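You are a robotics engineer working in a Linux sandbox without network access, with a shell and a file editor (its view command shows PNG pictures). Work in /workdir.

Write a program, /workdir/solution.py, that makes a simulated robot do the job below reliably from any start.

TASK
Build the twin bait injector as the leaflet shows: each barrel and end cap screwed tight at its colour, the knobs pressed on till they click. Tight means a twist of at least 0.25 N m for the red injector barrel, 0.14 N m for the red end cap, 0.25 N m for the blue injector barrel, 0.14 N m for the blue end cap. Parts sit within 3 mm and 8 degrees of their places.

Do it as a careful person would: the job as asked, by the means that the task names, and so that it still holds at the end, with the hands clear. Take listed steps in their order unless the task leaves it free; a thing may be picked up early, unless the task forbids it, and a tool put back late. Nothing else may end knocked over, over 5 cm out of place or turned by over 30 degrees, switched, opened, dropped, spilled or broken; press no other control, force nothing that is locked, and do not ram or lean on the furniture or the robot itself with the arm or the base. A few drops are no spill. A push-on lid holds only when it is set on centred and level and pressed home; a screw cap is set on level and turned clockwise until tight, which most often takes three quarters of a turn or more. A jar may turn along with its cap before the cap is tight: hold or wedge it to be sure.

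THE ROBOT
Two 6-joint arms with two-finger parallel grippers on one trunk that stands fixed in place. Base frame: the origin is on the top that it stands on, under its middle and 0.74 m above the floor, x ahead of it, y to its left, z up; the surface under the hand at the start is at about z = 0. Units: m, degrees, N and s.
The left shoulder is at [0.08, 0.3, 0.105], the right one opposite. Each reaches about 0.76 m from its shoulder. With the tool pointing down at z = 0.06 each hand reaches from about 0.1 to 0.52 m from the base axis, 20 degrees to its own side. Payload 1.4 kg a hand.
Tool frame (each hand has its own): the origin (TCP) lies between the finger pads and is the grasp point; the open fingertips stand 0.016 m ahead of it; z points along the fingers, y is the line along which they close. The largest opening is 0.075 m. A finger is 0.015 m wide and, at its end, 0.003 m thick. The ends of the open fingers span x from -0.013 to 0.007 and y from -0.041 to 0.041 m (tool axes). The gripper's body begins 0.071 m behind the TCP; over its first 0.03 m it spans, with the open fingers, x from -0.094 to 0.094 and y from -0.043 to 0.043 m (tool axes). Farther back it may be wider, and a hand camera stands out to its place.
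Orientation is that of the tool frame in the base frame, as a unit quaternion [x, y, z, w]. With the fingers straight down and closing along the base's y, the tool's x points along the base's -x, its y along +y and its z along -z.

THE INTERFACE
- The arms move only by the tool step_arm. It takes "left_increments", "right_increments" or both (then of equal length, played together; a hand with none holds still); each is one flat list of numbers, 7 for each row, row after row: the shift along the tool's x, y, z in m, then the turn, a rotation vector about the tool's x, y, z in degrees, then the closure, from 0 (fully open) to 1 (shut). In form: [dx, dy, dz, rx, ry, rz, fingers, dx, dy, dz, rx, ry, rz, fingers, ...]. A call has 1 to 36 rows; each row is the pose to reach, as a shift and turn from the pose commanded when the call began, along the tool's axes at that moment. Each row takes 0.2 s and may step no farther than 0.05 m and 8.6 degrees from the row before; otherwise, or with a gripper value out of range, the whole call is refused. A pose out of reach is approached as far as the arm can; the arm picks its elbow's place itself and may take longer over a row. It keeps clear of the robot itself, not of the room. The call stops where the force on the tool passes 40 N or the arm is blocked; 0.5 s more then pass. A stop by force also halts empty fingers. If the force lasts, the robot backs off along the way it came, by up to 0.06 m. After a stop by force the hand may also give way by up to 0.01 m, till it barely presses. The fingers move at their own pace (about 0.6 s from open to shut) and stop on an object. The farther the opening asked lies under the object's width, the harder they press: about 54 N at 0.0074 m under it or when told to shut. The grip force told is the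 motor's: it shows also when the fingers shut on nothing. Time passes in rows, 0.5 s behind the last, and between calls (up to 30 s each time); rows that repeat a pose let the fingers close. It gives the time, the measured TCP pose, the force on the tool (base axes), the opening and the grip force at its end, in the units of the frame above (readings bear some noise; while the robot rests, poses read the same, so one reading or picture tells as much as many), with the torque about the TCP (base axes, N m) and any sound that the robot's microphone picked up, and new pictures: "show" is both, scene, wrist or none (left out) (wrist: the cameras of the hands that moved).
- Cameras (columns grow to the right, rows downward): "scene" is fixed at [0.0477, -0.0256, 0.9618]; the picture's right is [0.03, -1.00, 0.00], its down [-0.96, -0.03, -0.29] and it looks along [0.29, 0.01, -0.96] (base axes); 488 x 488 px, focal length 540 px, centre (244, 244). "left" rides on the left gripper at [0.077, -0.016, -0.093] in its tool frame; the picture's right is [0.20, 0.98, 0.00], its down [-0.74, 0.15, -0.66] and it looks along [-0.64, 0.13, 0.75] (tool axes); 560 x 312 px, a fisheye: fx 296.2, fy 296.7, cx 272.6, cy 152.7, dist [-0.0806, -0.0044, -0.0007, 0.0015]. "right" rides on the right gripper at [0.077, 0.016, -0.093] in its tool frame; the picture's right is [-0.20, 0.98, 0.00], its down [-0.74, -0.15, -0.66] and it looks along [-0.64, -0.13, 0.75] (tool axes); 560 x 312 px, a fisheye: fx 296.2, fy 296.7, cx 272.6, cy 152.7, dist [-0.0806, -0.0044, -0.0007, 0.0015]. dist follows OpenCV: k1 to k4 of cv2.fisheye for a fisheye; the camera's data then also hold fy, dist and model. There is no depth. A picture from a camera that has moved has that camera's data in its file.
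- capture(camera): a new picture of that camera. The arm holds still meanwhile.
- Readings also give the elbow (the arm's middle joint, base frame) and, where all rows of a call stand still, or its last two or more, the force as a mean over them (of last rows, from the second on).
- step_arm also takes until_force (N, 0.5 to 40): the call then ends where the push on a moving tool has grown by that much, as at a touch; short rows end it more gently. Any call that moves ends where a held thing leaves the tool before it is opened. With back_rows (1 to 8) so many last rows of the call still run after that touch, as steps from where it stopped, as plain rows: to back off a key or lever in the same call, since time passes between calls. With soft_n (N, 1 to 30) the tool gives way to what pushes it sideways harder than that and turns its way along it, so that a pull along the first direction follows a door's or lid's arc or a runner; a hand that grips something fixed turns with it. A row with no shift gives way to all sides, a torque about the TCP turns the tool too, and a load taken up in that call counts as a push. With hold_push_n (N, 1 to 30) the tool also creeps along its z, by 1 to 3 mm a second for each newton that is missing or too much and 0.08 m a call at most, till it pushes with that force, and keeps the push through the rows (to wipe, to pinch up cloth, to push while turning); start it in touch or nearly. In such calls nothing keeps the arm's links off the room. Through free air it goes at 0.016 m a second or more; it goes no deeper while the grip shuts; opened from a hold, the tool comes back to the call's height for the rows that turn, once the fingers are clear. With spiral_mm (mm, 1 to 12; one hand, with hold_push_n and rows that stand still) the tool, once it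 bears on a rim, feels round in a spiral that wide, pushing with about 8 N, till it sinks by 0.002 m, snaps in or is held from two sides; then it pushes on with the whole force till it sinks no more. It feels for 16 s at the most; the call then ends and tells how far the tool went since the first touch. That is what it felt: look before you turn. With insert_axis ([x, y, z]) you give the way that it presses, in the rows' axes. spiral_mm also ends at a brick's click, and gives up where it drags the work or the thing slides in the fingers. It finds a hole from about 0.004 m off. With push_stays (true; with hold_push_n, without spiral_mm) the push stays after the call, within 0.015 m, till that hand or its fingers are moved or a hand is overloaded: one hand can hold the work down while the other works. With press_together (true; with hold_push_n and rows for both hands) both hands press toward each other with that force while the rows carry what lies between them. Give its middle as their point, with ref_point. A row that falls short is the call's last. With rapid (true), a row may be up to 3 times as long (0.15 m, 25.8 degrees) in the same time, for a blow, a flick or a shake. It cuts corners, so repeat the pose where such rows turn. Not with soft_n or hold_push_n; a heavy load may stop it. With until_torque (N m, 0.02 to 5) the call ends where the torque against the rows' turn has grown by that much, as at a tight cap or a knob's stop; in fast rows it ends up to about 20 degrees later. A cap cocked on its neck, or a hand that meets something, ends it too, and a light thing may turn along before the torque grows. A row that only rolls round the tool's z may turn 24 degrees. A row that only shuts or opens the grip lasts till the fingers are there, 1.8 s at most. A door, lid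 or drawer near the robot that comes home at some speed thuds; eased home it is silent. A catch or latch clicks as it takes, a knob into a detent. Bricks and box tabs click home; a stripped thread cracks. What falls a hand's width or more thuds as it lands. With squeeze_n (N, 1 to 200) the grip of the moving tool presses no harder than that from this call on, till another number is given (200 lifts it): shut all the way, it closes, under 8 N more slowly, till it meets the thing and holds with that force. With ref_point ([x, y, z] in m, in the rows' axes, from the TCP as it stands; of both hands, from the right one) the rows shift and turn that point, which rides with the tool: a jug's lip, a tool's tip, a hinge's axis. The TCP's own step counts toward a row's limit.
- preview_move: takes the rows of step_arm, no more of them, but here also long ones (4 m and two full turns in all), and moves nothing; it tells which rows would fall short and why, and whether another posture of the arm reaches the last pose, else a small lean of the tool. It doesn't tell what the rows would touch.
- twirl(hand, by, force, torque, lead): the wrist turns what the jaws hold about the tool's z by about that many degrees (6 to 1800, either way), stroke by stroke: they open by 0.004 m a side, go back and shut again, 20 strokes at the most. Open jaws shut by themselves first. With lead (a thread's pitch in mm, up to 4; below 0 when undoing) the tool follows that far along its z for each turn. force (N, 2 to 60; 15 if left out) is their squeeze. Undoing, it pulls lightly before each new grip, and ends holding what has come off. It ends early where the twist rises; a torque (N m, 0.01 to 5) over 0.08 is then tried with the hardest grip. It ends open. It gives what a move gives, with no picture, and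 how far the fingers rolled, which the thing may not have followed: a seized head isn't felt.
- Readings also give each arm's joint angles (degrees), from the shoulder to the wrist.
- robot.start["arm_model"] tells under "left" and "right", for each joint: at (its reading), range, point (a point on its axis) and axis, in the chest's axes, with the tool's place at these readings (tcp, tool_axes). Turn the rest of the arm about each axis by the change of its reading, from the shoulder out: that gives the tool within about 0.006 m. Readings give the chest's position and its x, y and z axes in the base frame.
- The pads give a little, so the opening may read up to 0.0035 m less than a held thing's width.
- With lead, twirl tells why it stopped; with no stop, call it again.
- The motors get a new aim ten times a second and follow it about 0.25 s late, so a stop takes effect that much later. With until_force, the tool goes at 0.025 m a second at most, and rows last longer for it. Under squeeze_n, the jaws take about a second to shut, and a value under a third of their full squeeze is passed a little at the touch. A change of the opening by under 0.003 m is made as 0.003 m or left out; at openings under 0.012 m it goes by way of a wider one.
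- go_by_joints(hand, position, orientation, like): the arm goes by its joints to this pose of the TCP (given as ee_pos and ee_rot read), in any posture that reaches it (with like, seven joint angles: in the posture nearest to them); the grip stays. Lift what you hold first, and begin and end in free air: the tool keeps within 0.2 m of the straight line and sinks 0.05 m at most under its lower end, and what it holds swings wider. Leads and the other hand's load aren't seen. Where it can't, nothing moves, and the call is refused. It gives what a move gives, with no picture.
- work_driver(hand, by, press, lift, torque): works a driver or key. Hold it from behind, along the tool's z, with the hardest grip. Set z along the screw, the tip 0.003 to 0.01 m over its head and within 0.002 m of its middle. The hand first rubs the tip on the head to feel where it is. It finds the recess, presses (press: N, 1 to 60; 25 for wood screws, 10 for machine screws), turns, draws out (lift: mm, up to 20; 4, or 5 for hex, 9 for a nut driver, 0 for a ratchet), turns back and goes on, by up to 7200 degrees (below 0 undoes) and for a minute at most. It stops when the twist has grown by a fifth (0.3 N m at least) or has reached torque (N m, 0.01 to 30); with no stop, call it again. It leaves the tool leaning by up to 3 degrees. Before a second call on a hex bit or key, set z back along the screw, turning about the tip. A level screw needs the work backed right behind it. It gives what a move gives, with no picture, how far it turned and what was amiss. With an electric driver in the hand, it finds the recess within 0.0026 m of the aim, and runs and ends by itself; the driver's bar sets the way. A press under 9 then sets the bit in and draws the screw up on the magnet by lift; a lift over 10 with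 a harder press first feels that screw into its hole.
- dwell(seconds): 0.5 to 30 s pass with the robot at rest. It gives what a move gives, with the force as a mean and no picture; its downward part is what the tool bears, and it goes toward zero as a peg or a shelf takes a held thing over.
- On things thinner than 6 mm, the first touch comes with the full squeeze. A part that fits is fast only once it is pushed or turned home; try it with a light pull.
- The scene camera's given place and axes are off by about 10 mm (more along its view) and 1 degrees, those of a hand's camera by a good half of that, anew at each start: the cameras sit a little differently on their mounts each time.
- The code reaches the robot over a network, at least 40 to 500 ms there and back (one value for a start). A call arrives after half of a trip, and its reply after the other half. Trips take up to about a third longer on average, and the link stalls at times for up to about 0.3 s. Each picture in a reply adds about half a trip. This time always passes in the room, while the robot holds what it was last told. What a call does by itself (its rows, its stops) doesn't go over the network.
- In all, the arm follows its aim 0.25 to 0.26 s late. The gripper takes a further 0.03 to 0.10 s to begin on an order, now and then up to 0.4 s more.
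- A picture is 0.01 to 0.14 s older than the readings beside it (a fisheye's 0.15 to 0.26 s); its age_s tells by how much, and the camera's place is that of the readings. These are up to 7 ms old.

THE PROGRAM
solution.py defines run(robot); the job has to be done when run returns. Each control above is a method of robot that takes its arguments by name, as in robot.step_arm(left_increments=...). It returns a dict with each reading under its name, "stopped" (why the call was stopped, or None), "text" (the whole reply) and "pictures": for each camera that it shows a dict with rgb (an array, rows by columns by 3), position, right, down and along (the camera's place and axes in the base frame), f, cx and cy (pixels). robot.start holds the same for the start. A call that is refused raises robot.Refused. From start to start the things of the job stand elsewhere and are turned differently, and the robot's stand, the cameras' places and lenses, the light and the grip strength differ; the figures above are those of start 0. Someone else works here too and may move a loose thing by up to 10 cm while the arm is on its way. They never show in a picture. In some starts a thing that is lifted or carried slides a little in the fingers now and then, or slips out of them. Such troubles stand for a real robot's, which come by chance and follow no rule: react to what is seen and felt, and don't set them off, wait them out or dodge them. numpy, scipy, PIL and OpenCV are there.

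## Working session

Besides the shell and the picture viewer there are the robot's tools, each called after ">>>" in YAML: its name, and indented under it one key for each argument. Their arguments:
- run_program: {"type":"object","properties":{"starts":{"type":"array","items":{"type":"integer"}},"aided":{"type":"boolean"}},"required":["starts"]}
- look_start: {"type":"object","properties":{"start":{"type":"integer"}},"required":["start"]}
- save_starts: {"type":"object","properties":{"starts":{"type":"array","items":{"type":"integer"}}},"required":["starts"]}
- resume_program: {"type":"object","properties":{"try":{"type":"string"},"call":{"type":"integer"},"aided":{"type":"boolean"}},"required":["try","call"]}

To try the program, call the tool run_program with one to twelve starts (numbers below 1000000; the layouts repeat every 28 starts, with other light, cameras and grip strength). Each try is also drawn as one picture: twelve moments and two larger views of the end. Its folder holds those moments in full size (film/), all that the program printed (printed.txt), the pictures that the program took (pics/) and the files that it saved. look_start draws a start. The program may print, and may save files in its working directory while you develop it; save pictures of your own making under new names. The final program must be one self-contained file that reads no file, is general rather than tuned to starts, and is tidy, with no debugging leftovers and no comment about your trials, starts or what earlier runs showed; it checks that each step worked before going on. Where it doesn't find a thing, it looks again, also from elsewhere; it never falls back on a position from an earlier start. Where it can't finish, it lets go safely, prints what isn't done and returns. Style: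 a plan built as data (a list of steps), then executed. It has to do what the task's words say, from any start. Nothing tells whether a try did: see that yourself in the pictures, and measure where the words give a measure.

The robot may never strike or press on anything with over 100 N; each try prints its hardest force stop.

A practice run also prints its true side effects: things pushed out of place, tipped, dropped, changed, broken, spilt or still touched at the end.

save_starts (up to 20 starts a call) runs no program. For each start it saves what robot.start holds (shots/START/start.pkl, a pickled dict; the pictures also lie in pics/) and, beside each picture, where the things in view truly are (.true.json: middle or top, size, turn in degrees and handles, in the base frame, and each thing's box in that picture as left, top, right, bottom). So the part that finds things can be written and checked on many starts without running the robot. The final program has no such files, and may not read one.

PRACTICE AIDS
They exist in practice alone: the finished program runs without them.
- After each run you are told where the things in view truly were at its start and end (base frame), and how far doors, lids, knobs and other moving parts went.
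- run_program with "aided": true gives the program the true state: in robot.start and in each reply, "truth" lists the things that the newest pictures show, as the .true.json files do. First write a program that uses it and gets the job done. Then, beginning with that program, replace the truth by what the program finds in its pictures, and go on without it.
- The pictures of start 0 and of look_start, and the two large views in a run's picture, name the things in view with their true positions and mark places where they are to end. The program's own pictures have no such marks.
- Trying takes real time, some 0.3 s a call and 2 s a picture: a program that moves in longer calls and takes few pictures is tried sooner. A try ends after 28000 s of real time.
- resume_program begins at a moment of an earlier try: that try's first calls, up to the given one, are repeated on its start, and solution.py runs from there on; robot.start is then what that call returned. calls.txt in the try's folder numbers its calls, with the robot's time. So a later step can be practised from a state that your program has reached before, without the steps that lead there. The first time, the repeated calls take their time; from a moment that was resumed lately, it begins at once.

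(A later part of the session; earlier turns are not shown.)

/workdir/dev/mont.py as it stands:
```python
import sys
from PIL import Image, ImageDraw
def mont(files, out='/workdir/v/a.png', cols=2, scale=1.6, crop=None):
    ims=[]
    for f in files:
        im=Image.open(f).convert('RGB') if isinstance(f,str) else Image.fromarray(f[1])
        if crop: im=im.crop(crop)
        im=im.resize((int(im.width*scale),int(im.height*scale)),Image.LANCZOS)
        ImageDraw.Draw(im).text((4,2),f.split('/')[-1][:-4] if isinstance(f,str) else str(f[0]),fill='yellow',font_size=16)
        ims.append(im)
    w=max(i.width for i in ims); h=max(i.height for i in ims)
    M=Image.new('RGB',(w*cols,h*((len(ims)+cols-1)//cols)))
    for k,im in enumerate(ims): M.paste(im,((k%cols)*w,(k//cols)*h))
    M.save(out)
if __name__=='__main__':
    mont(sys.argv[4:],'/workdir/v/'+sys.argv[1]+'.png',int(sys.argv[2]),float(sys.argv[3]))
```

```bash
cd /workdir; cat src/j_grips.py src/k_skills.py
```

```text
# ---------------------------------------------------------------- choosing grips

PAD = ConvexHull([(-5.2, 15.5), (6.5, 15.8), (6.7, -60), (-70, -60)]).equations
PAD_POINTS = [(0.5, 6), (0.5, 11), (-4, 9), (3, 12)]
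RING_WALL, RING_ASIDE = 6.6, 14.7
HAND_CORNERS = {side: np.vstack([solid[ConvexHull(solid).vertices][::1 if len(solid) < 30 else 6] for solid in gripper_body(side)])
                for side in (1, -1)}


class Handling:
    """How parts of a kind are gripped and fitted.

    Bands are the (radius, from, to) of the stretches that the fingers can press on. The part is
    clear of everything at `entry` above its seat, passes its tight fits at the `gates`, where it has
    `play` to each side, and is let go at `drop`, held with the tool at most `tilt` off its axis.
    Until it is screwed or pressed home, it rests `proud` of its seat.
    """

    def __init__(self, bands, squeeze, entry, gates, play, tilt, drop=0.0, proud=0.0, slack=0, step=2.0):
        self.bands, self.squeeze, self.entry, self.gates, self.play = bands, squeeze, entry, gates, play
        self.tilt, self.drop, self.proud, self.slack, self.step = tilt, drop, proud, slack, step


HANDLING = {
    "insert": Handling([(8.9, 11, 19), (4.9, 1, 11)], 15, entry=11, gates=[11], play=1.2, tilt=45, drop=3, slack=5),
    "ring": Handling([], 200, entry=25, gates=[], play=0.8, tilt=0, drop=25),
    "barrel": Handling([(19.2, 29.6, 41.7), (16.35, 0, 29.6), (16.35, 41.7, 85)], 30, entry=19, gates=[11], play=1.2, tilt=0,
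                       drop=3, proud=4.6, step=6.0),
    "brace": Handling([(22, 0, 8)], 25, entry=43, gates=[43], play=0.7, tilt=20),
    "rod": Handling([(12.5, 0, 12), (5.9, 12, 92)], 25, entry=65.5, gates=[65.5], play=0.6, tilt=40, step=8.0),
    "cap": Handling([(20.8, 0.4, 16)], 20, entry=55, gates=[26, 10], play=1.0, tilt=30, drop=4.4, proud=4.4, slack=20),
    "link": Handling([(9.9, 0, 8)], 25, entry=18, gates=[18], play=0.7, tilt=30),
    "knob": Handling([(12, 5, 17)], 30, entry=10, gates=[10], play=0.6, tilt=35, drop=3, slack=12)}


def inside_pad(points):
    """How far points in the tool's frame lie within the outline of a finger."""
    return -np.max(points[..., [0, 2]] @ PAD[:, :2].T + PAD[:, 2], -1)


def wall_grips(on_peg):
    """A ring stays round only if it is taken by its wall.

    On its peg there is next to no wall for the inner finger, so the outer one leans down to meet it.
    """
    lean, depths = (15, [1.8]) if on_peg else (0, [1.0, 2.0, 3.0])
    side, depth = (grid.ravel() for grid in np.meshgrid([-1, 1], depths))
    tools = shift(0.5, side * RING_ASIDE, 4 - depth) @ DOWN @ rx(side * lean) @ shift(z=-15.7)
    return inv(tools), np.full(len(side), RING_WALL), 0.0 * side, 1.5 + depth / 2


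def grip_options(kind):
    """The sound ways to hold a part: its poses in the tool's frame, the widths, the tilts and the merits."""
    handling, options = HANDLING[kind.name], []
    tilts = np.arange(-50, 51, 5) if kind.symmetric else np.arange(-175, 181, 5)
    longest = min(max(high - low for _, low, high in handling.bands), 22)
    for radius, low, high in handling.bands:
        heights = np.arange(low + 0.25, high, 0.5)
        wider = [[x * np.sqrt(r * r - radius * radius), 0, z] for r, z0, z1 in handling.bands if r > radius
                 for x in np.linspace(-1, 1, 7) for z in (z0, z1)]
        for x, z in PAD_POINTS:
            for height in np.arange(high + 2, low - 2.1, -handling.step):
                grips = shift(x, 0, z) @ ry(180 + tilts) @ shift(z=-height)
                line = apply(grips, heights[:, None] * UP)
                contact = 0.5 * np.sum((inside_pad(line) > 1) & (line[..., 2] > -10), 1)
                sound = contact >= min(4, 0.7 * (high - low))
                if wider:
                    sound &= inside_pad(apply(grips, wider)).max(1) < -2
                merits = (3 * np.minimum(contact / longest, 1) - abs(height - kind.shape.centre[2]) / 60
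                          - norm(np.array([x - 0.5, z - 8])) / 8)
                for along in (0,) if kind.round else (0, -15, 15, -30, 30):
                    options.append((grips[sound] @ shift(along), np.full(sound.sum(), 2 * radius), tilts[sound],
                                    merits[sound] - abs(along) / 15))
    columns = [np.concatenate(column) for column in zip(*options)]
    off_the_palm = apply(columns[0], kind.rim)[..., 2].min(1) > -58
    return [column[off_the_palm] for column in columns]


class Station:
    """A pose in which an arm is to take or leave a part, coming from `rise` above it.

    The part may have any spin that looks the same, and may be left `slack` degrees askew to settle
    by itself. At a seat the camera should be able to watch it from a good angle.
    """

    def __init__(self, arm, kind, pose, obstacles, rise=25, slack=0, watch=False):
        self.arm, self.kind, self.pose, self.obstacles = arm, kind, pose, obstacles
        self.rise, self.slack, self.watch = rise, slack, watch
        spin, askew = np.meshgrid(np.arange(0, 360, 10 if kind.round else 180), np.unique([-slack, 0, slack]))
        self.poses = pose @ rz(spin.ravel()) @ ry(askew.ravel())
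        self.poses[:, 2, 3] += apply(pose, kind.rim)[:, 2].min() - apply(self.poses, kind.rim)[..., 2].min(1)
        self.losses = 1.5 * (askew.ravel() != 0)

    def moved_to(self, pose):
        return Station(self.arm, self.kind, pose, self.obstacles, self.rise, self.slack, self.watch)

    def promise(self, grips, widths):
        """For each grip and each spin of the part, the merit of the arm's posture; minus infinity for none."""
        tools = self.poses @ inv(grips)[:, None]
        merits = np.full(tools.shape[:2], -np.inf)
        grip, spin = np.nonzero(tools[..., 2, 2] < -0.45)
        tips = apply(tools[grip, spin], HAND_CORNERS[self.arm.side])
        free = np.all(tips[..., 2] > self.obstacles.height(tips) + 3, 1)
        grip, spin = grip[free], spin[free]
        for side in (1, -1):
            tips = apply(tools[grip, spin] @ shift(y=side * (widths[grip] / 2 + 1.5)), FINGER_TIP * [1, 0, 1])
            free = np.all(tips[..., 2] > self.obstacles.height(tips) + 1, 1)
            grip, spin = grip[free], spin[free]
        tools = tools[grip, spin]
        q = self.arm.joints(np.stack([tools, shift(z=self.rise) @ tools]))
        room = np.minimum(joint_room(q), q[..., 2] - 28).min(0)
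        merit = -np.maximum(12 - room, 0) / 5 - (1 + tools[:, 2, 2]) * 3 - np.abs(q[0, :, 5]) / 200 - self.losses[spin]
        if self.watch:
            slant = angle_between(apply(tools, MOUNTS[self.arm.name][:3, 3]) - self.pose[:3, 3], UP)
            merit -= np.maximum(np.abs(slant - 45) - 12, 0) / 6
        merits[grip, spin] = np.where(room > 3, merit, -np.inf)
        return merits

    def best(self, grip, width, promise, headroom=1.8):
        """The merit, the part's pose and the jaws' opening of the best way to be here with this grip."""
        best = (-np.inf, None, None)
        spins = np.argsort(-promise)[:np.sum(np.isfinite(promise))]
        for gap, loss in ((4, 0.0),) if self.kind.name == "ring" else ((8, 0.0), (5, 0.6), (3, 2.0)):
            spins = spins[promise[spins] - loss > best[0]]
            if len(spins):
                q, opening = self.arm.joints(self.poses[spins] @ inv(grip)), min(width + 2 * gap, OPEN)
                room = self.arm.room(q, hand_cloud(self.arm.side, opening), self.obstacles, headroom)
                merits = promise[spins] - loss - np.interp(room, [0, 1, 2, 4, 7, 11], [1e3, 5, 2.5, 1, 0.3, 0])
                if merits.max() > max(best[0], -100):
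                    best = merits.max(), self.poses[spins[merits.argmax()]], opening
        return best

    def ease(self, grips, widths, merits):
        """The merit of taking the part here with the best of the most promising grips."""
        promise = self.promise(grips, widths)
        return max(merits[k] + self.best(grips[k], widths[k], promise[k])[0] for k in np.argsort(-merits - promise.max(1))[:6])


class Transfer:
    """A way for an arm to carry a part: the grip, where and how far open it is taken, and where it goes."""

    def __init__(self, merit=-np.inf, arm=None, grip=None, width=None, start=None, opening=None, sink=None):
        self.merit, self.arm, self.grip, self.width = merit, arm, grip, width
        self.start, self.opening, self.sink = start, opening, sink


def best_transfer(grips, widths, merits, from_here, source, sink, best):
    """The better of `best` and the best transfer from the source to the sink."""
    kept = merits + from_here.max(1) > best.merit
    grips, widths, merits, from_here = grips[kept], widths[kept], merits[kept], from_here[kept]
    to_there = sink.promise(grips, widths)
    bounds = merits + from_here.max(1) + to_there.max(1)
    for k in np.argsort(-bounds)[:120]:
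        if bounds[k] <= best.merit + 0.25:
            break
        taking, start, opening = source.best(grips[k], widths[k], from_here[k])
        if merits[k] + taking + to_there[k].max() > best.merit:
            merit = merits[k] + taking + sink.best(grips[k], widths[k], to_there[k])[0]
            if merit > best.merit:
                best = Transfer(merit, source.arm, grips[k], widths[k], start, opening, sink)
    return best


def free_spots(arm, obstacles, count):
    """Places on the bare table that have room around them and are handy for the arm."""
    room, away = obstacles.distances(1), GRID - [60, 300 * arm.side]
    merit = np.minimum(room, 75) / 15 - np.abs(norm(away) - 300) / 60 - np.maximum(np.abs(heading(away)) - 45, 0) / 20
    merit[(room < 35) | (GRID[..., 0] < 140) | (obstacles.distances(200) < 130) | (GRID[..., 1] * arm.side < 0)] = -np.inf
    spots = []
    while len(spots) < count and np.isfinite(merit.max()):
        spots.append(GRID[np.unravel_index(merit.argmax(), merit.shape)])
        merit[norm(GRID - spots[-1]) < 90] = -np.inf
    return spots


def resting(kind, spot, way, tilt):
    """The pose of a part just above a spot on the table."""
    pose = shift(*spot) @ rz(way) @ ry(tilt) @ shift(*-kind.shape.centre)
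    return shift(z=0.5 - apply(pose, kind.shape.corners)[:, 2].min()) @ pose


def seat_station(arm, part, seat, obstacles):
    handling = HANDLING[part.kind.name]
    return Station(arm, part.kind, shift(z=handling.drop) @ seat, obstacles, handling.entry - handling.drop + 10, watch=True)


def plan_transfer(bench, part):
    """The next move of a part: to its seat if a grip serves for that, else to a better pose on the table.

    A part that is upside down is first laid on its side; one on its side is stood up.
    """
    kind, obstacles, best = part.kind, bench.obstacles(part), Transfer()
    if kind.name == "ring":
        home = bench.calibration.landmark(f"{part.side} board") @ part.home
        on_peg = norm(part.pose[:3, 3] - home[:3, 3]) < 4 and part.pose[2, 2] > 0.99
        if on_peg:
            part.pose = shift(*part.pose[:2, 3], home[2, 3])
    grips, widths, tilts, merits = wall_grips(on_peg) if kind.name == "ring" else grip_options(kind)
    sources = [Station(arm, kind, part.pose, obstacles) for arm in bench.arms_for(part.centre)]
    sources = [(source, source.promise(grips, widths) - 1.5 * rank) for rank, source in enumerate(sources)]
    fitting = np.where(np.abs(tilts) <= HANDLING[kind.name].tilt, merits - np.abs(tilts) / 25, -np.inf)
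    for source, from_here in sources:
        sink = seat_station(source.arm, part, bench.block @ part.seat, obstacles)
        best = best_transfer(grips, widths, fitting, from_here, source, sink, best)
    steep = np.abs(np.abs(tilts) - 52) < 9
    for tilt, loss in ((0, 5), (90, 13))[:1 if kind.symmetric else 2]:
        ways = range(0, 360, 45) if tilt else (0,) if kind.round else (0, 60, 120)
        for source, from_here in sources if best.merit < 2 - loss else ():
            for pose in (resting(kind, spot, way, tilt) for spot in free_spots(source.arm, obstacles, 3) for way in ways):
                sink = Station(source.arm, kind, pose, obstacles, slack=15 if tilt else HANDLING[kind.name].slack)
                onward = Station(source.arm, kind, pose, obstacles).ease(grips[steep], widths[steep], merits[steep]) if tilt else 0
                best = best_transfer(grips, widths, merits + onward - loss, from_here, source, sink, best)
    if best.arm is None:
        raise NoWay(f"no grip was found for the {part.name}")
    return best


# ---------------------------------------------------------------- handling

BLOCK_WEIGHT, BLOCK_WIDTH = 11.0, 48.5
BLOCK_SKIN = skin(BLOCK.solids[:2], 8.0)
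SCREWING = {"barrel": (32.7, 77.0, 40.0), "cap": (41.6, 16.0, 60.0)}
BLOCK_GRIPS = np.array([rz(end) @ shift(along, 0, 28 + abs(tilt) / 6) @ DOWN @ rz(spin) @ ry(tilt)
                        for along, spin, tilt in ((17, 0, 0), (17, 0, 18), (20, 0, -18), (23, 180, 18)) for end in (0, 180)])


def block_is_handy(x, y, yaw):
    """Whether the block stands where the hands can turn both end caps."""
    return 186 < x < 250 - 0.3 * abs(y) and abs(y) < 58 and abs(abs(wrap(yaw)) - 90) < 20


def between_fingers(grip, kind):
    """The grip once the closing fingers have centred the part and squared it to their faces."""
    middle = apply(grip, kind.shape.centre)
    axis = unit(grip[:3, 2] * [1, 0, 1])
    across = np.array([0, 1 if kind.round else np.sign(grip[1, 1]), 0])
    return frame(np.transpose([np.cross(across, axis), across, axis]), middle * [1, 0, 1]) @ shift(*-kind.shape.centre)


class Descent:
    """The line along which a held part goes down to its seat, in the spin of a given pose."""

    def __init__(self, bench, arm, pose):
        self.bench, self.arm, self.part = bench, arm, arm.held
        self.spin = inv(self.seat) @ pose
        self.spin[2, 3], self.aside = 0, np.zeros(2)

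    @property
    def seat(self):
        return self.bench.block @ self.part.seat

    @property
    def height(self):
        return (inv(self.seat) @ self.arm.tool @ self.arm.grip)[2, 3]

    def tool(self, height):
        return self.seat @ shift(*self.aside, height) @ self.spin @ inv(self.arm.grip)

    def settle(self, height, within, tries, above):
        self.arm.settle(self.tool(height), within, tries, above, self.arm.grip[:3, 3])


class Thread:
    """The poses of a hand that turns a part about the axis of its seat, by their clockwise roll."""

    def __init__(self, bench, arm, part):
        self.bench, self.arm, self.part = bench, arm, part
        self.width, self.height, self.hover, self.aside = *SCREWING[part.kind.name], 0.0
        self.obstacles = bench.obstacles(part)
        rolls = np.arange(-129, 130, 3.0)
        q = arm.joints(self.tools(rolls))
        sound = joint_room(q) > 5.5
        sound[sound] = arm.room(q[sound], hand_cloud(arm.side, self.width + 11), self.obstacles, 4) >= 7
        run = max((run[sound[run]] for run in np.split(np.arange(len(rolls)), np.flatnonzero(~sound))), key=len)
        if len(run) < 12:
            raise NoWay(f"the {arm.name} hand has no room to turn the {part.name}")
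        self.first, self.last = rolls[run[[0, -1]]]
        self.easiest = np.clip(0, self.first, self.last - 20)

    @property
    def axis(self):
        place = (self.bench.block @ self.part.seat)[:3, 3]
        return shift(*place) @ rz(heading(place - [60, 300 * self.arm.side, 0]))

    @property
    def roll(self):
        return -heading(-(inv(self.axis) @ self.arm.tool)[:3, 0])

    def tools(self, rolls):
        return self.axis @ rz(-np.asarray(rolls)) @ shift(self.aside, 0, self.height) @ DOWN

    def path(self, roll):
        return self.arm.joints(self.tools(np.linspace(self.roll, roll, int(abs(roll - self.roll) / 7.2) + 3)[1:]))

    def release(self):
        self.arm.jaws(self.width + 11)
        self.arm.retrack()

    def grip(self, roll, squeeze):
        """Rolls the open fingers round the part and closes them on it."""
        arm, self.aside = self.arm, 0.0
        arm.follow(self.path(roll), rest=3)
        self.bench.calibration.loosen("block", (0.5, 0.5, 0.4))
        self.bench.look(arm)
        if norm(arm.tool[:3, 3] - self.tools(roll)[:3, 3]) > 1.5:
            arm.settle(self.tools(roll), 1.0, 3)
        arm.jaws(0, squeeze)
        if not -4 < arm.width - self.width < 2:
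            raise Failure(f"the {self.part.name} was not gripped for turning")
        self.aside = (rz(self.roll) @ inv(self.axis) @ arm.tool)[0, 3]

    def stroke(self):
        """Turns the part as far as the hand can; false if the twist rises first."""
        try:
            self.arm.follow(self.path(self.roll + 2.5), rest=1, force=-2 * UP)
            self.arm.follow(self.path(self.last), rest=0, force=-2 * UP, until_torque=0.13)
        except (Resistance, Slip):
            return False
        return True

    def tighten(self, twist):
        """Leans on the part and strains the wrist to well over this twist; true if the part withstands it."""
        arm, borne = self.arm, []
        for share in (1.2, 1.8) + (2.4,) * 6:
            here, ahead = arm.joints(self.tools(self.roll + np.array([0, 5])))
            with suppress(Slip):
                arm.play([here + np.clip((ahead - here) / 0.15, -1, 1) * LAG + arm.loading(here, -10 * UP, -share * twist * UP)] * 3)
            if not arm.tracked:
                break
            borne.append((arm.q[5] - arm.aim[5] - LAG[5]) * STIFFNESS[5] / twist)
            log("   tighten", share, borne[-1], self.roll, arm.reply[arm.name + "_ft_torque"], arm.reply["text"].split("chest axes")[1][62:])
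            if sum(np.array(borne) > 1.7) >= 2:
                break
        return sum(np.array(borne) > 1.35) >= 2
```

```bash
cd /workdir; cat src/l_builder.py src/m_plan.py
```

```text
class Builder:
    """The skills that the plan's steps call on."""

    def __init__(self, robot):
        self.bench = Bench(robot)

    def look_around(self):
        self.bench.wake()
        self.bench.survey()

    def block_moves(self):
        """Ways to carry the block to a handy place with room around it, or else nearer to one; the best first."""
        bench = self.bench
        obstacles, start = bench.obstacles("block"), bench.calibration.pose_of("block")
        handy = [(x, y, yaw) for x in (198, 210, 222) for y in range(-45, 46, 15) for yaw in (-102, -90, -78, 78, 90, 102)]
        nearer = [start + (x, y, yaw) for x in (-110, -80, -50) for y in (-40, 0, 40) for yaw in (-30, 0, 30)]
        for goals in np.array(handy, float), np.array(nearer):
            poses = shift(*goals[:, :2].T) @ rz(goals[:, 2])
            cells = ((apply(poses, BLOCK_SKIN)[..., :2] - CORNER) // CELL).astype(int)
            room = obstacles.distances(1)[cells[..., 0], cells[..., 1]].min(1)
            turns = wrap(goals[:, 2] - start[2])
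            merits = (np.minimum(room, 60) / 12 - np.abs(goals[:, 0] - 212) / 30 - np.abs(goals[:, 1]) / 25
                      - np.abs(np.abs(wrap(goals[:, 2])) - 90) / 30 - np.abs(turns) / 90 - (wrap(goals[:, 2]) > 0))
            order = np.argsort(-merits)
            for k in order[room[order] > 12][:60]:
                for height in (24, 45, 70):
                    share = np.linspace(0, 1, int(max(norm(goals[k, :2] - start[:2]) / 12, abs(turns[k]) / 5)) + 4)
                    x, y, yaw = (start + np.outer((1 - np.cos(np.pi * share)) / 2, [*goals[k, :2] - start[:2], turns[k]])).T
                    way = shift(x, y, height) @ rz(yaw)
                    if obstacles.clearance(apply(way, BLOCK_SKIN), 14).min() < 7:
                        continue
                    for grip, arm in product(BLOCK_GRIPS, bench.arms_for(start)):
                        q = arm.joints(np.concatenate([[bench.block], way, [poses[k]]]) @ grip)
                        if (joint_room(q).min() > 5 and q[:, 2].min() > 35
                                and arm.room(q, hand_cloud(arm.side, 66), obstacles, 8).min() >= 7):
                            yield arm, grip, way

    def move_block(self, arm, grip, way):
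        bench, calibration = self.bench, self.bench.calibration
        way = inv(bench.block) @ way
        bench.use(arm).opening = 66
        arm.travel(arm.joints(arm.raised(bench.block @ grip, 60)), bench.obstacles())
        self.watch_block(arm)
        arm.glide(shift(z=6) @ bench.block @ grip, rest=0)
        arm.settle(bench.block @ grip, 1.5, 2)
        arm.jaws(0, 200)
        if abs(arm.width - BLOCK_WIDTH) > 5:
            raise Failure("the block was not gripped")
        tools, held = bench.block @ way @ grip, inv(arm.tool) @ bench.block
        lift = shift(z=np.linspace(-way[0, 2, 3], 0, 8))
        carried = np.concatenate([lift @ tools[0], tools, lift[::-1] @ tools[-1], np.repeat(lift[:1] @ tools[-1], 4, 0)])
        bearing = np.interp(np.arange(len(carried)), [-1, 3, len(carried) - 6, len(carried) - 1], [0, 1, 1, 0])
        try:
            arm.follow(arm.joints(carried), force=BLOCK_WEIGHT * np.outer(bearing, UP))
        except Failure:
            arm.glide(shift(z=grip[2, 3] - arm.tool[2, 3]) @ arm.tool, step=5)
            raise
        finally:
            pose = arm.tool @ held
            calibration.set_landmark("block", *pose[:2, 3], heading(pose[:3, 0]), (5, 5, 3))
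        log("  set down", calibration.pose_of("block"))
        arm.jaws(66)
        arm.rise(90)
        bench.view(arm, apply(bench.block, BLOCK.centre), 220, but=["block"])
        self.watch_block(arm)

    def bring_block(self):
        """Sets the block down where both arms can work on it."""
        for _ in range(3):
            if block_is_handy(*self.bench.calibration.pose_of("block")):
                return
            move = next(self.block_moves(), None)
            if move is None:
                break
            log("block", move[0].name, untwist(move[1]), self.bench.calibration.pose_of("block"), untwist(move[2][-1]))
            self.move_block(*move)
        raise Failure("the block could not be brought to a handy place")

    def watch_block(self, arm):
        """Takes a picture in which the block has to be where it is thought to be."""
        shot = self.bench.look(arm)
        if shot.shares.get((shot, "block"), 0) < 0.55:
            raise Failure("the block is not where it was")
        return shot

    def take(self, part, transfer):
        bench, kind, arm = self.bench, part.kind, self.bench.use(transfer.arm)
        tool, planned, arm.opening = transfer.start @ inv(transfer.grip), part.pose, transfer.opening
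        top = apply(part.pose, kind.rim)[:, 2].max()
        arm.travel(arm.joints(arm.raised(tool, max(top + 32 - tool[2, 3], 30))), bench.obstacles())
        if not bench.confirm(part, [bench.look(arm)], (2, 2, 0.8, 1, 1, 2), (6, 3, 2, 1.5)):
            raise Failure(f"the {part.name} is not where it was")
        part.pose = kind.levelled(part.pose)
        log("take", part.name, part.score, untwist(kind.motion(planned, part.pose))[3:], part.centre - apply(planned, kind.shape.centre))
        tool = kind.motion(planned, part.pose) @ tool
        (self.pinch_wall if kind.name == "ring" else self.grasp)(arm, part, tool)
        log("  gripped", arm.width, arm.force, transfer.width, untwist(inv(transfer.grip) @ arm.grip))
        if not -5 < arm.width - transfer.width < 3 or arm.force < 1:
            raise Failure(f"the {part.name} was not gripped")
        arm.held, arm.held_width, part.handled = part, arm.width, True
        if kind.name == "ring":
            arm.hoist(4)
        self.lift_out(arm)
        self.watch_held(arm, [bench.look(arm)])

    def lift_out(self, arm):
        """Lifts the held part off whatever it stands on or sits in."""
        part = arm.held
        place = (inv(self.bench.block @ part.seat) @ arm.tool @ arm.grip)[:3, 3]
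        engaged = HANDLING[part.kind.name].entry + 12 - place[2] if norm(place[:2]) < 15 else 0
        arm.rise(arm.tool[2, 3] + max(engaged, 35), step=6, rest=4)

    def grasp(self, arm, part, tool):
        arm.glide(shift(z=6) @ tool, step=6, rest=0)
        arm.settle(tool, 1.0, 4)
        arm.grip = between_fingers(inv(arm.tool) @ part.pose, part.kind)
        arm.jaws(0, HANDLING[part.kind.name].squeeze)

    def pinch_wall(self, arm, part, tool):
        """Lowers the fingers astride a ring's wall till they touch down, and closes them on it."""
        arm.glide(shift(z=9) @ tool, step=6, rest=0)
        arm.settle(tool, 0.7, 6, 3)
        arm.dip(5.5)
        arm.grip = inv(tool) @ part.pose
        arm.jaws(RING_WALL - 2.1, HANDLING["ring"].squeeze)

    def watch_held(self, arm, shots):
        """Measures how the held part sits in the fingers."""
        part, tool = arm.held, arm.tool
        doubt = (1.5, 0.7, 2, 4, 4, 0.5) if part.kind.name == "ring" else (1.3, 0.5, 1.3, 0.5, 2.5, 0.5)
        pose, share = refit_pose(part.kind.shape, tool @ arm.grip, shots, self.bench.things(part) + arm.hand(), doubt, tool[:3, :3])
        log("  held", share, untwist(inv(arm.grip) @ inv(tool) @ pose))
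        if share < 0.4:
            raise Failure(f"the {part.name} is not seen in the fingers")
        part.pose, arm.grip = pose, inv(tool) @ pose

    def carry(self, arm, station):
        """Brings the held part over a station; gives the pose for it there and the opening to let it go with."""
        width = arm.width + 1
        for higher in (0, 2, 4):
            raised = station.moved_to(shift(z=higher) @ station.pose)
            _, pose, opening = raised.best(arm.grip, width, raised.promise(arm.grip[None], np.array([width]))[0], 0.3)
            if pose is not None:
                hover = shift(z=station.rise - higher) @ pose @ inv(arm.grip)
                arm.travel(arm.joints(arm.raised(hover, 15)), station.obstacles, rest=0)
                arm.glide(hover, step=5)
                return pose, opening
        raise NoWay(f"the {arm.held.name} cannot be set down with this grip")

    def let_go(self, arm, opening):
        part, part.pose = arm.held, arm.tool @ arm.grip
        arm.jaws(opening)
        arm.held = None
        arm.rise(max(arm.tool[2, 3], apply(part.pose, part.kind.rim)[:, 2].max()) + 32, step=6, rest=4)

    def set_down(self, arm, station):
        pose, opening = self.carry(arm, station)
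        with suppress(Failure):
            self.watch_held(arm, [self.bench.look(arm)])
        arm.glide(shift(z=6) @ pose @ inv(arm.grip), step=5)
        arm.glide(shift(z=-1.5) @ pose @ inv(arm.grip), step=2, push=1)
        self.let_go(arm, opening)

    def sight(self, arm, part, height=None):
        """Pictures of a part at the block from both hands, brought in line with the parts that it goes onto.

        With a height, the free hand first finds a place from which it sees the part so far above its seat.
        """
        bench, watcher = self.bench, arm.mate
        guides = [bench.parts[name] for name in part.guides]
        shots = [bench.look(arm)]
        if height is not None:
            ends = apply(bench.block @ part.seat, [[x * (not part.kind.round), 0, height] for x in (-BOSS_X, BOSS_X)])
            with suppress(NoWay):
                shots.append(bench.view(watcher, ends[np.argmax(ends[:, 1] * watcher.side)], 190, shots, [part, *guides], 65,
                                        (-70, -45, -20, 20)))
        if len(shots) < 2:
            shots.append(bench.look(watcher))
        found = any(shot.shares.get((shot, "block"), 0) > 0.55 for shot in shots)
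        for shot in shots if guides else ():
            fits = [fit_pose(guide.kind.shape, guide.pose, [shot], bench.things(guide) + arm.hand() + watcher.hand(),
                             (0.8, 0.8, 0.5, 0.2, 0.2, 0.1), (3, 2, 1.5), slack=0.01) for guide in guides]
            errors = [pose[:3, 3] - guide.pose[:3, 3] for guide, (pose, share) in zip(guides, fits) if share > 0.4]
            log("  guides", np.array([share for _, share in fits]), errors, round(shot.shares.get((shot, "block"), 0), 2))
            if errors:
                shot.settle(*shift(*-np.mean(errors, 0)) @ np.array([shot.tool, shot.camera]))
                found = True
        if not found:
            raise Failure("the block is not where it was")
        return shots

    def line_up(self, arm, station):
        """Brings the held part over its seat and measures its grip; gives the descent and the opening to let go with."""
        part = arm.held
        pose, opening = self.carry(arm, station)
        descent = Descent(self.bench, arm, pose)
        self.watch_held(arm, self.sight(arm, part, HANDLING[part.kind.name].entry + 8))
        return descent, opening

    def pass_gate(self, descent, gate):
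        """Lowers the held part through a tight fit by sight; where it lands on the rim, it tries around."""
        arm, play = descent.arm, HANDLING[descent.part.kind.name].play
        arm.glide(descent.tool(gate + 8), step=4, rest=0)
        for attempt in range(10):
            descent.settle(gate, 1.0, 1, 3.5)
            self.watch_held(arm, self.sight(arm, descent.part))
            descent.aside = apply(rz(137 * attempt), [play * np.clip(attempt - 1, 0, 4) ** 0.5, 0, 0])[:2]
            descent.settle(gate, 0.45 * play, 7, 3.5)
            arm.dip(descent.height - gate + 5, arm.grip[:3, 3])
            log("  dipped", gate, descent.height - gate, untwist(inv(descent.tool(descent.height)) @ arm.tool))
            if descent.height < gate - 2.5:
                return
            self.bench.calibration.loosen("block", (0.3, 0.3, 0.2))
        raise Failure(f"the {descent.part.name} does not go into its place")

    def insert(self, descent):
        handling = HANDLING[descent.part.kind.name]
        if handling.entry > handling.gates[0]:
            descent.settle(handling.entry, 1.5, 3, 4)
        for gate in handling.gates:
            self.pass_gate(descent, gate)
        descent.arm.glide(descent.tool(handling.drop), step=3, push=1)
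        log("  lowered", descent.height - handling.drop, untwist(inv(descent.tool(descent.height)) @ descent.arm.tool))

    def press_home(self, descent):
        """Presses the held part down ever harder; true once it is heard to click."""
        arm, clicked = descent.arm, False
        arm.jaws(0, 200)
        for force in (6, 12, 16, 20, 24, 28, 32):
            arm.follow([arm.joints(descent.tool(descent.height - 1))], rest=3, force=-force * UP)
            clicked = any(sound in arm.reply.get("heard", "") for sound in ("snap", "click"))
            log("  press", force, descent.height, arm.reply.get("heard"))
            if clicked:
                break
        arm.play([arm.q + arm.loading(arm.q, 0 * UP)] * 3)
        return clicked

    def hang(self, descent):
        """Centres a ring over its boss, as low as the finger inside it clears the insert."""
        arm = descent.arm

        def lowest():
            return INSERT_TOP + 2.8 - apply(descent.tool(0), FINGERTIPS)[2]

        arm.glide(descent.tool(lowest() + 7), step=4, rest=0)
        descent.settle(lowest() + 2, 1.0, 1, 0)
        self.watch_held(arm, self.sight(arm, descent.part))
        descent.settle(lowest(), 0.4, 9, 0)

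    def seated(self, part, arm, proud=0.0):
        """Whether the part is seen on its seat, at most so much too high; where it is seen is noted."""
        bench = self.bench
        bench.calibration.loosen("block", (0.5, 0.5, 0.3))
        for height in (None, part.kind.shape.centre[2]):
            part.fitted, part.pose = part.seat @ shift(z=proud), bench.block @ part.seat @ shift(z=proud)
            shots = self.sight(arm, part, height)
            hands = arm.hand() + arm.mate.hand()
            pose, share = refit_pose(part.kind.shape, part.pose, shots, bench.things(part) + hands, (0.7, 0.7, 2, 2, 2, 1))
            off = inv(bench.block @ part.seat) @ pose
            log("check", part.name, share, untwist(off), truth_of(part))
            if share > 0.45 and norm(off[:2, 3]) < 2 and -2 < off[2, 3] < proud + 1.7 and angle_between(off[:3, 2], UP) < 4.5:
                part.fitted = part.seat @ shift(z=np.clip(off[2, 3], 0, proud))
                break
            part.fitted = None
        part.pose = pose if share > 0.45 else None
        bench.use(arm)
        return part.fitted is not None

    def press_ring(self, arm, part):
        """Pushes a ring that sits askew on its boss down, with the fingers astride the boss."""
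        bench = self.bench
        axis = (bench.block @ part.seat)[:2, 3]
        tools = shift(*axis, BOSS_TOP + 17) @ rz(heading(part.pose[:3, 2]) + np.array([90, -90, 60, -60, 120, -120])) @ DOWN
        tool = tools[np.argmax(joint_room(arm.joints(tools)) > 4)]
        arm.opening = 28
        arm.travel(arm.joints(shift(z=20) @ tool), bench.obstacles(part))
        bench.look(arm)
        arm.settle(tool, 0.6, 6, 8)
        arm.glide(shift(z=BODY_TOP + 4 - BOSS_TOP) @ tool, step=2, push=1.5)
        log("   pressed", (arm.tool - tool)[:3, 3])
        arm.rise(INSERT_TOP + 35, step=6, rest=4)

    def best_thread(self, part):
        """The way of turning a part that gives the longest strokes."""
        threads = []
        for arm in self.bench.arms_for(part.centre):
            with suppress(NoWay):
                threads.append(Thread(self.bench, arm, part))
        if not threads:
            raise NoWay(f"no hand has room to turn the {part.name}")
        return max(threads, key=lambda thread: thread.last - thread.first + 0.8 * part.centre[1] * thread.arm.side)

    def screw(self, name, twist):
        """Turns a part clockwise, stroke by stroke, until it withstands the twist."""
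        bench, part, turned, tight = self.bench, self.bench.parts[name], 0, False
        thread = self.best_thread(part)
        arm = bench.use(thread.arm)
        log("screw", part.name, arm.name, thread.first, thread.last, thread.easiest)
        arm.opening = thread.width + 11
        arm.travel(arm.joints(arm.raised(thread.tools(thread.first), thread.hover)), bench.obstacles())
        self.watch_block(arm)
        arm.glide(arm.raised(thread.tools(thread.first), 28), step=6, rest=0)
        arm.glide(thread.tools(thread.first), step=5)
        while turned < 1800 and not tight:
            thread.grip(thread.first, 25)
            free = thread.stroke()
            turned += max(thread.roll - thread.first, 30)
            log("  stroke", free, thread.roll, turned, untwist(inv(thread.tools(thread.roll)) @ arm.tool))
            thread.release()
            if not free:
                thread.grip(thread.easiest, 200)
                tight = thread.tighten(twist)
                arm.play([arm.q] * 2)
                thread.release()
        arm.rise(arm.tool[2, 3] + thread.hover, step=6, rest=4)
        if not (self.seated(part, arm) and tight):
            raise Failure(f"the {name} is not screwed home")

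    def fetch(self, name):
        """Gets a part into a hand in a grip that serves to fit it; gives the transfer."""
        part = self.bench.parts[name]
        for _ in range(5):
            self.bench.locate(part)
            transfer = plan_transfer(self.bench, part)
            log("plan", name, transfer.arm.name, transfer.merit, transfer.sink.watch, transfer.sink.pose[:3, 3], untwist(transfer.grip))
            self.take(part, transfer)
            if transfer.sink.watch:
                return transfer
            self.set_down(transfer.arm, transfer.sink)
        raise Failure(f"the {name} could not be turned the right way")

    def fit(self, name):
        """Puts a part on its seat, unless an earlier try has left it there."""
        bench, part = self.bench, self.bench.parts[name]
        kind, proud, last_seen = part.kind.name, HANDLING[part.kind.name].proud, part.pose
        if part.handled and (last_seen is None or norm(last_seen[:2, 3] - (bench.block @ part.seat)[:2, 3]) < 8):
            seat = apply(bench.block @ part.seat, part.kind.shape.centre)
            arm = bench.use(bench.arms_for(seat)[0])
            bench.view(arm, seat, 170, but=[part], heights=(0, -40))
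            if self.seated(part, arm, proud):
                return
        transfer = self.fetch(name)
        arm = transfer.arm
        descent, opening = self.line_up(arm, transfer.sink)
        (self.hang if kind == "ring" else self.insert)(descent)
        clicked = kind == "knob" and self.press_home(descent)
        self.let_go(arm, opening)
        if self.seated(part, arm, proud) or clicked and self.seated(part, arm, 2):
            return
        if kind == "ring":
            self.mend_ring(arm, part)
        if part.fitted is None:
            raise Failure(f"the {name} does not sit in its place")

    def mend_ring(self, arm, part):
        """A ring that is not down on its seat may stick askew on the boss, or cling to a finger."""
        if part.pose is not None and norm(part.centre[:2] - (self.bench.block @ part.seat)[:2, 3]) < 4:
            self.press_ring(arm, part)
            self.seated(part, arm)
        else:
            arm.jaws(RING_WALL - 2.1, HANDLING["ring"].squeeze)
            if arm.still_holds():
                arm.held, part.pose = part, arm.tool @ arm.grip

    def put_aside(self, arm):
        """Sets the held part down on the bare table."""
        part, obstacles = arm.held, self.bench.obstacles(beside=arm.mate)
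        for tilt in (0, 90, 180):
            for spot in free_spots(arm, obstacles, 3):
                for way in range(0, 360, 45 if tilt == 90 else 360 if part.kind.round else 60):
                    slack = 15 if tilt == 90 else HANDLING[part.kind.name].slack
                    with suppress(NoWay):
                        return self.set_down(arm, Station(arm, part.kind, resting(part.kind, spot, way, tilt), obstacles, slack=slack))
        raise NoWay(f"no place was found for the {part.name}")

    def clear_hands(self):
        """Empties the hands safely and takes them away from the work."""
        for arm in self.bench.arms.values():
            if arm.held and not arm.still_holds():
                arm.held.pose, arm.held = None, None
            if arm.held:
                self.lift_out(arm)
            else:
                arm.jaws(max(arm.opening, arm.width + 10))
                arm.rise(min(arm.tool[2, 3] + 70, 215), step=6, rest=4)
        for arm in sorted(self.bench.arms.values(), key=lambda arm: arm.held is not None):
            if arm.held:
                self.put_aside(arm)
            self.bench.park(arm)

    def recover(self):
        """Starts afresh after a mishap."""
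        self.clear_hands()
        if self.bench.surveyed:
            self.bench.resurvey()


# ---------------------------------------------------------------- the plan

Step = namedtuple("Step", "skill arguments")
MOST_TRIES = 6

PLAN = [
    Step("look_around", ()),
    Step("bring_block", ()),
    Step("fit", ("insert at red",)),
    Step("fit", ("insert at blue",)),
    Step("fit", ("ring at red",)),
    Step("fit", ("ring at blue",)),
    Step("fit", ("red barrel",)),
    Step("screw", ("red barrel", 0.25)),
    Step("fit", ("blue barrel",)),
    Step("screw", ("blue barrel", 0.25)),
    Step("fit", ("brace",)),
    Step("fit", ("rod at red",)),
    Step("fit", ("rod at blue",)),
    Step("fit", ("red cap",)),
    Step("screw", ("red cap", 0.14)),
    Step("fit", ("blue cap",)),
    Step("screw", ("blue cap", 0.14)),
    Step("fit", ("link",)),
    Step("fit", ("knob at red",)),
    Step("fit", ("knob at blue",)),
    Step("clear_hands", ()),
]


def title(step):
    return " ".join([step.skill.replace("_", " "), *step.arguments[:1]])


def execute(plan, builder):
    """Does the steps in order, each until it has worked or has failed too often; gives those left undone."""
    done, failures, shaken = set(), Counter(), False
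    while len(done) < len(plan):
        step = next(step for step in plan if step not in done)
        if failures[step] >= MOST_TRIES:
            break
        try:
            if shaken:
                builder.recover()
            log("STEP", title(step))
            getattr(builder, step.skill)(*step.arguments)
            done.add(step)
            shaken = False
            checkpoint(builder, title(step))
        except Exception as trouble:
            print(f"{title(step)}: {trouble}")
            log("TROUBLE", title(step), repr(trouble)[:200], "" if isinstance(trouble, Failure) else traceback.format_exc()[-900:])
            failures[step] += 1
            shaken = True
            if step.skill == "screw":
                done.discard(Step("fit", step.arguments[:1]))
    return [step for step in plan if step not in done]


def run(robot):
    builder = Builder(robot)
    undone = execute(PLAN, builder)
    if undone:
        with suppress(Exception):
            builder.clear_hands()
        print("Not done:", "; ".join(map(title, undone)))
    else:
        print("The injector is built.")
```

```bash
cd /workdir; ls runs | tail -20; cat dev/sm.sh dev/lg.sh; grep CHECKPOINT runs/058*start30*/log.txt; cat dev/off.py; cat dev/tplan.py; python3 -c "
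import resource,numpy,cv2,scipy.spatial,scipy.spatial.transform;print(resource.getrusage(0).ru_maxrss//1024)"
```

```text
056_start24
057_start1
057_start4
057_start6
057_start7
058_start28
058_start30
058_start31
058_start32
058_start33
058_start34
058_start35
058_start36
058_start37
058_start40
058_start41
058_start44
059_start37
060_start34
061_start33
#!/bin/bash
# sm.sh RUNS...: one summary per run
for r in "$@"; do for d in /workdir/runs/$r*; do f=$d/log.txt; echo "== $(basename $d) steps $(grep -c CHECKPOINT $f) last: $(tail -1 $f | cut -c1-60) dips $(grep -c dipped $f) plans $(grep -c ' plan ' $f) checks $(grep -c ' check ' $f)"; grep -A${CTX:-0} "TROUBLE" $f | grep -v '^--' | cut -c1-200; grep "heard" $f | grep -v snap | awk '{printf "%s:%s ",$1,$5} END {if (NR) print ""}'; done; done
#!/bin/bash
# lg.sh RUN [pattern to drop]: compact log
for f in /workdir/runs/$1*/log.txt; do echo "== $f"; grep -v "look {\|${2:-zzzz}" $f | cut -c1-220 | sed 's/\(settle \[[^]]*\]\).*/\1/; s/  */ /g'; done
  50   100   79 CHECKPOINT 50 look around 438
  63   136   81 CHECKPOINT 63 bring block 456
  93   219   87 CHECKPOINT 93 fit insert at red 558
 169   444  107 CHECKPOINT 169 fit insert at blue 696
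 200   522  112 CHECKPOINT 200 fit ring at red 771
 235   625  118 CHECKPOINT 235 fit ring at blue 805
 267   712  123 CHECKPOINT 267 fit red barrel 921
 332   904  126 CHECKPOINT 332 screw red barrel 921
 366   999  131 CHECKPOINT 366 fit blue barrel 924
 426  1166  134 CHECKPOINT 426 screw blue barrel 924
 460  1254  138 CHECKPOINT 460 fit brace 924
 494  1349  143 CHECKPOINT 494 fit rod at red 924
 529  1450  146 CHECKPOINT 529 fit rod at blue 924
 578  1585  151 CHECKPOINT 578 fit red cap 924
 627  1706  153 CHECKPOINT 627 fit red cap 924
 677  1860  155 CHECKPOINT 677 screw red cap 924
 719  1974  159 CHECKPOINT 719 fit blue cap 924
 813  2204  163 CHECKPOINT 813 screw blue cap 924
 863  2330  167 CHECKPOINT 863 fit link 924
 916  2462  175 CHECKPOINT 916 fit knob at red 979
 956  2567  179 CHECKPOINT 956 fit knob at blue 979
 960  2576  180 CHECKPOINT 960 clear hands 979
import sys,glob,pickle,time; sys.path.insert(0,'/workdir/dev')
for _f in sorted(glob.glob('/workdir/src/[a-y]_*.py')): exec(compile(open(_f).read(),_f,'exec'))
from mont import mont
np.set_printoptions(precision=2,suppress=True,linewidth=200)
def overlay(shot,items,s=2,crop=None,others=[]):
    im=cv2.resize(np.clip(shot.rgb,0,255).astype(np.uint8),None,fx=s,fy=s,interpolation=cv2.INTER_CUBIC); U=[]
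    fing=[(a,inv(shot.camera)@b) for a,b in fingers_at(shot.tool,shot.opening)+others]
    for k,(shape,pose) in enumerate(items):
        view=inv(shot.camera)@pose; ch,ol=shot.visible_edges(shape,view,fing); uv=shot.project(apply(view,shape.points[ch])); U.append(uv)
        for (u,v),o in zip(uv,ol): cv2.circle(im,(int(((u+.5)*s-.5)*8),int(((v+.5)*s-.5)*8)),7,(255,0,255) if o else (0,255,255),-1,cv2.LINE_AA,3)
    if crop:
        c=(shot.pixels(apply(items[0][1],items[0][0].centre))*s).astype(int); im=np.pad(im,((crop,crop),(crop,crop),(0,0))); c=np.clip(c,0,[560*s,312*s]).astype(int); im=im[c[1]:c[1]+2*crop,c[0]:c[0]+2*crop]
    return np.ascontiguousarray(im)
def ray(s,u,v):
    p=(np.array([u,v],float)-s.middle)/s.focal; r=norm(p); a=r
    k1,k2,k3,k4=s.distortion
    for i in range(20): q=a*a; a=r/(1+q*(k1+q*(k2+q*(k3+q*k4))))
    return s.camera[:3,:3]@np.r_[np.sin(a)*p/r,np.cos(a)]
def hit(s,u,v,z=0):
    d=ray(s,u,v); o=s.camera[:3,3]; return o+d*(z-o[2])/d[2]
def tri(*obs):
    A=0;b=0
    for s,u,v in obs: d=ray(s,u,v); P=np.eye(3)-np.outer(d,d); A=A+P; b=b+P@s.camera[:3,3]
    return np.linalg.solve(A,b)
def load(run,want=None):
    D=pickle.load(open(glob.glob('/workdir/runs/%s*'%run)[0]+'/shots.pkl','rb') if not run.startswith('/') else open(run+'/shots.pkl','rb')); S=[]
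    P=sorted((f for f in glob.glob(glob.glob('/workdir/runs/%s*'%run)[0]+'/pics/*.png') if 'scene' not in f),key=lambda f:int(f.split('/')[-1].split('_')[0]))[-len(D['shots']):]
    for d,f in zip(D['shots'],P):
        if want is not None and not want(d['n']): continue
        if 'raw' not in d: d['raw']=cv2.imread(f)[...,::-1]; assert d['name'] in f.split('/')[-1]
        s=Shot.__new__(Shot); s.__dict__.update(d); s.mask=None; s.rgb=(s.raw*(1 if s.gains is None else s.gains)).astype(np.float32); s.layers={}; s.floors={}; S.append(s)
    cal=Calibration(); cal.state,cal.covariance,cal.known=D['cal']
    return cal,S,D
def bench_from(run):
    _,S,D=load(run); b=Bench.__new__(Bench); b.calibration=Calibration(); b.parts=parts_list(); b.arms={}; b.fixed=[(MAST,np.eye(4))]; b.clutter=np.zeros(EXTENT,np.float32)
    for s in S:
        if s.tag=='park': b.calibration.fit_fingers(s)
    b.overview=[s for s in S if s.tag=='survey']
    for s in b.overview: s.settle(*b.calibration.place(s,b.calibration.state))
    b.understand(b.overview); return b,S,D
def use(n): t=open('/workdir/dev/%s.py'%n).read(); exec(t[:t.rindex('\nif __name')].replace("exec(open('/workdir/dev/off.py').read())",''),globals())
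class _R: pass
def bench_ck(run, n, start=24):
    D=pickle.load(open(glob.glob('/workdir/runs/%s*/ck_%d.pkl'%(run,n))[0],'rb')); r=_R(); r.start=pickle.load(open('/workdir/shots/%d/start.pkl'%start,'rb')); B=Builder(r); b=B.bench; c=b.calibration
    c.state,c.covariance,c.known=D['cal']; b.fixed=[(MAST,np.eye(4)),(LEAFLET,D['fixed'])]; b.clutter=D['clutter'].astype(np.float32)
    if b.clutter.shape!=tuple(EXTENT): b.clutter=np.kron(b.clutter,np.ones((CELL,CELL),np.float32))
    for k,d in D['parts'].items(): b.parts[k].__dict__.update(d)
    for k,d in D['arms'].items(): b.arms[k].__dict__.update(d); b.arms[k].held=b.parts[d['held']] if d['held'] else None
    return B,b
log=print
exec(open('/workdir/dev/off.py').read())
from layouts import truth
use('prof')
def log(*a): pass
def fake(s,moved=True):
    b=Bench.__new__(Bench); cal=b.calibration=Calibration(); b.parts=parts_list(); b.fixed=[(MAST,np.eye(4))]; b.clutter=np.zeros(EXTENT,np.float32); b.arms={}
    for n in SIDES:
        a=Arm.__new__(Arm); a.name,a.side,a.calibration,a.held=n,SIDES[n],cal,None; b.arms[n]=a; a.q=mirrored(PARK,a.side); a.aim=a.q.copy(); a.opening=a.width=75.; a.tracked=True
    b.arms['left'].mate,b.arms['right'].mate=b.arms['right'],b.arms['left']
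    T=[t for t in truth(s) if 'size' in t]; rng=np.random.default_rng(s)
    for t in T:
        c=np.array(t['centre'])*1000; n=t['name']
        if 'block' in n: cal.set_landmark('block',*c[:2],t['yaw'],(1,1,1))
        if 'brace' in n or 'link' in n: P=shift(*c[:2])@rz(t['yaw'])@shift(y=92); cal.set_landmark('left board' if 'brace' in n else 'right board',*P[:2,3],t['yaw'],(1,1,1))
    if len(cal.known)<3: return None
    for p in b.parts.values():
        ts=sorted([t for t in T if KINDS.get(kind_of(t['name'])) is p.kind],key=lambda t:-t['centre'][1]*SIDES[p.side])
        if not ts: continue
        t=ts[0]; way=t['yaw']+(90*rng.choice([-1,1]) if p.kind.round else 0)
        p.pose=shift(*np.array(t['centre'])*1000)@rz(way)@ry(t['tilt'])@shift(*-p.kind.shape.centre)
    if moved: cal.set_landmark('block',200,0,-90,(1,1,1))
    return b
ORDER=['insert at red','insert at blue','ring at red','ring at blue','red barrel','blue barrel','brace','rod at red','rod at blue','red cap','blue cap','link','knob at red','knob at blue']
if __name__=='__main__':
  for k,K in KINDS.items(): print(k,len(grip_options(K)[0]),end='; ')
  for s in map(int,sys.argv[1:]):
    b=fake(s); print('\nstart',s)
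    if b is None: continue
    for n in ORDER:
        p=b.parts[n]; o='  %-14s t%3.0f'%(n,angle_between(p.pose[:3,2],UP))
        for it in range(4):
            t0=time.time()
            try: tr=plan_transfer(b,p)
            except NoWay as e: o+=' NOWAY'; break
            g=tr.grip; th=wrap(np.degrees(np.arctan2(g[0,2],g[2,2]))-180)
            o+=' | %s m%.1f th%.0f h%.0f op%.0f/%.0f %s %.1fs'%(tr.arm.name[0],tr.merit,th,(inv(g)@[0,0,8,1])[2],tr.opening,tr.width,'seat' if tr.sink.watch else 'to %s t%.0f'%(tr.sink.pose[:2,3].round(),angle_between(tr.sink.pose[:3,2],UP)),time.time()-t0)
            if tr.sink.watch: break
            p.pose=tr.sink.pose
        p.pose=b.block@p.seat
        if 'to' in o or 'NOWAY' in o or 'm-' in o: print(o)
76
```

```bash
cd /workdir; cat dev/selfc.py | cut -c1-260; cat dev/x2.py; cat runs/061*/printed.txt | cut -c1-600 | head; grep -l preview_move dev/*.py
```

```text
exec(open('/workdir/dev/off.py').read())
import re
D=pickle.load(open(glob.glob('/workdir/runs/055*/prev.pkl')[0],'rb'))
Bd=[];Fr=[]
for k,(side,qs,op,t) in enumerate(D):
    qs=mirrored(qs,side)
    m=re.search(r'\(row (\d+): ([^;]*); short by ([\d.]+) m and ([\d.]+)',t)
    if not m: Fr+=[(q,op,k%5==0) for q in qs[::-1][:6]]; continue
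    r=int(m.group(1))-5
    if r<1 or 'body' not in m.group(2): continue
    s=min(float(m.group(3))*1000,8)/8
    Bd.append((qs[r]+(qs[r-1]-qs[r])*s,op,k%5==0,side,float(m.group(3))*1000)); Fr+=[(q,op,k%5==0) for q in qs[:r][::-1][:4]]
QB=np.array([b[0] for b in Bd]); QF=np.array([f[0] for f in Fr]); mast=np.array([b[2] for b in Bd]); mastF=np.array([f[2] for f in Fr])
if __name__=='__main__':
  print(len(Bd),len(Fr),mast.sum(),np.percentile([b[4] for b in Bd],[0,10,50,90,100]))
  ims=[]
  for link,sel in ((0,~mastF),(1,~mastF),(-1,mastF)):
    fr=chain(1,QF[sel]); T=(inv(fr[link])@fr[-1]) if link>=0 else fr[-1]
    c=apply(T,hand_cloud(1,10)[::2]).reshape(-1,3)
    if link>=0: c=c[np.abs(c[:,1])<25]; xy=c[:,[0,2]]
    else: xy=np.c_[np.hypot(c[:,0],c[:,1]),c[:,2]-105]
    H=np.histogram2d(xy[:,1],xy[:,0],[np.arange(-120,300,2),np.arange(-40,200,2)])[0][::-1]
    im=cv2.resize(np.uint8(255-np.clip(H*40,0,200)),None,fx=2,fy=2,interpolation=0); im=cv2.cvtColor(im,8)
    im[::20]=im[::20]*.8; im[:,::20]=im[:,::20]*.8; im[300]=im[:,40]=(0,0,255); ims.append(im)
  cv2.imwrite('v/a.png',np.hstack(ims))
def run(robot):
    print(robot.start['text'][:700])
    for n in ('left','right'): print(n, robot.start[n+'_joint angles'], robot.start[n+'_ee_pos'])
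time: 322.1
left_ee_pos: [0.1974, 0.0717, 0.0805]
left_ee_rot: [0.467, 0.878, 0.024, -0.103]
left_force: [-1.9, 2.4, -2.2]
left_ft_torque: [-0.02, -0.03, -0.04]
left_gripper_width: 0.0169
left_grasp_force: 13.5
left_joint angles: [56.8, 19.9, 0.0, 94.4, 77.3, 86.7, 0.4]
left_elbow: [0.1202, 0.2082, 0.3531]
left hand out of reach, approached as far as the arm can: row 1 (row 1: the arm would meet the other arm; short by 0.011 m and 0.0 degrees)
dev/e25.py
```

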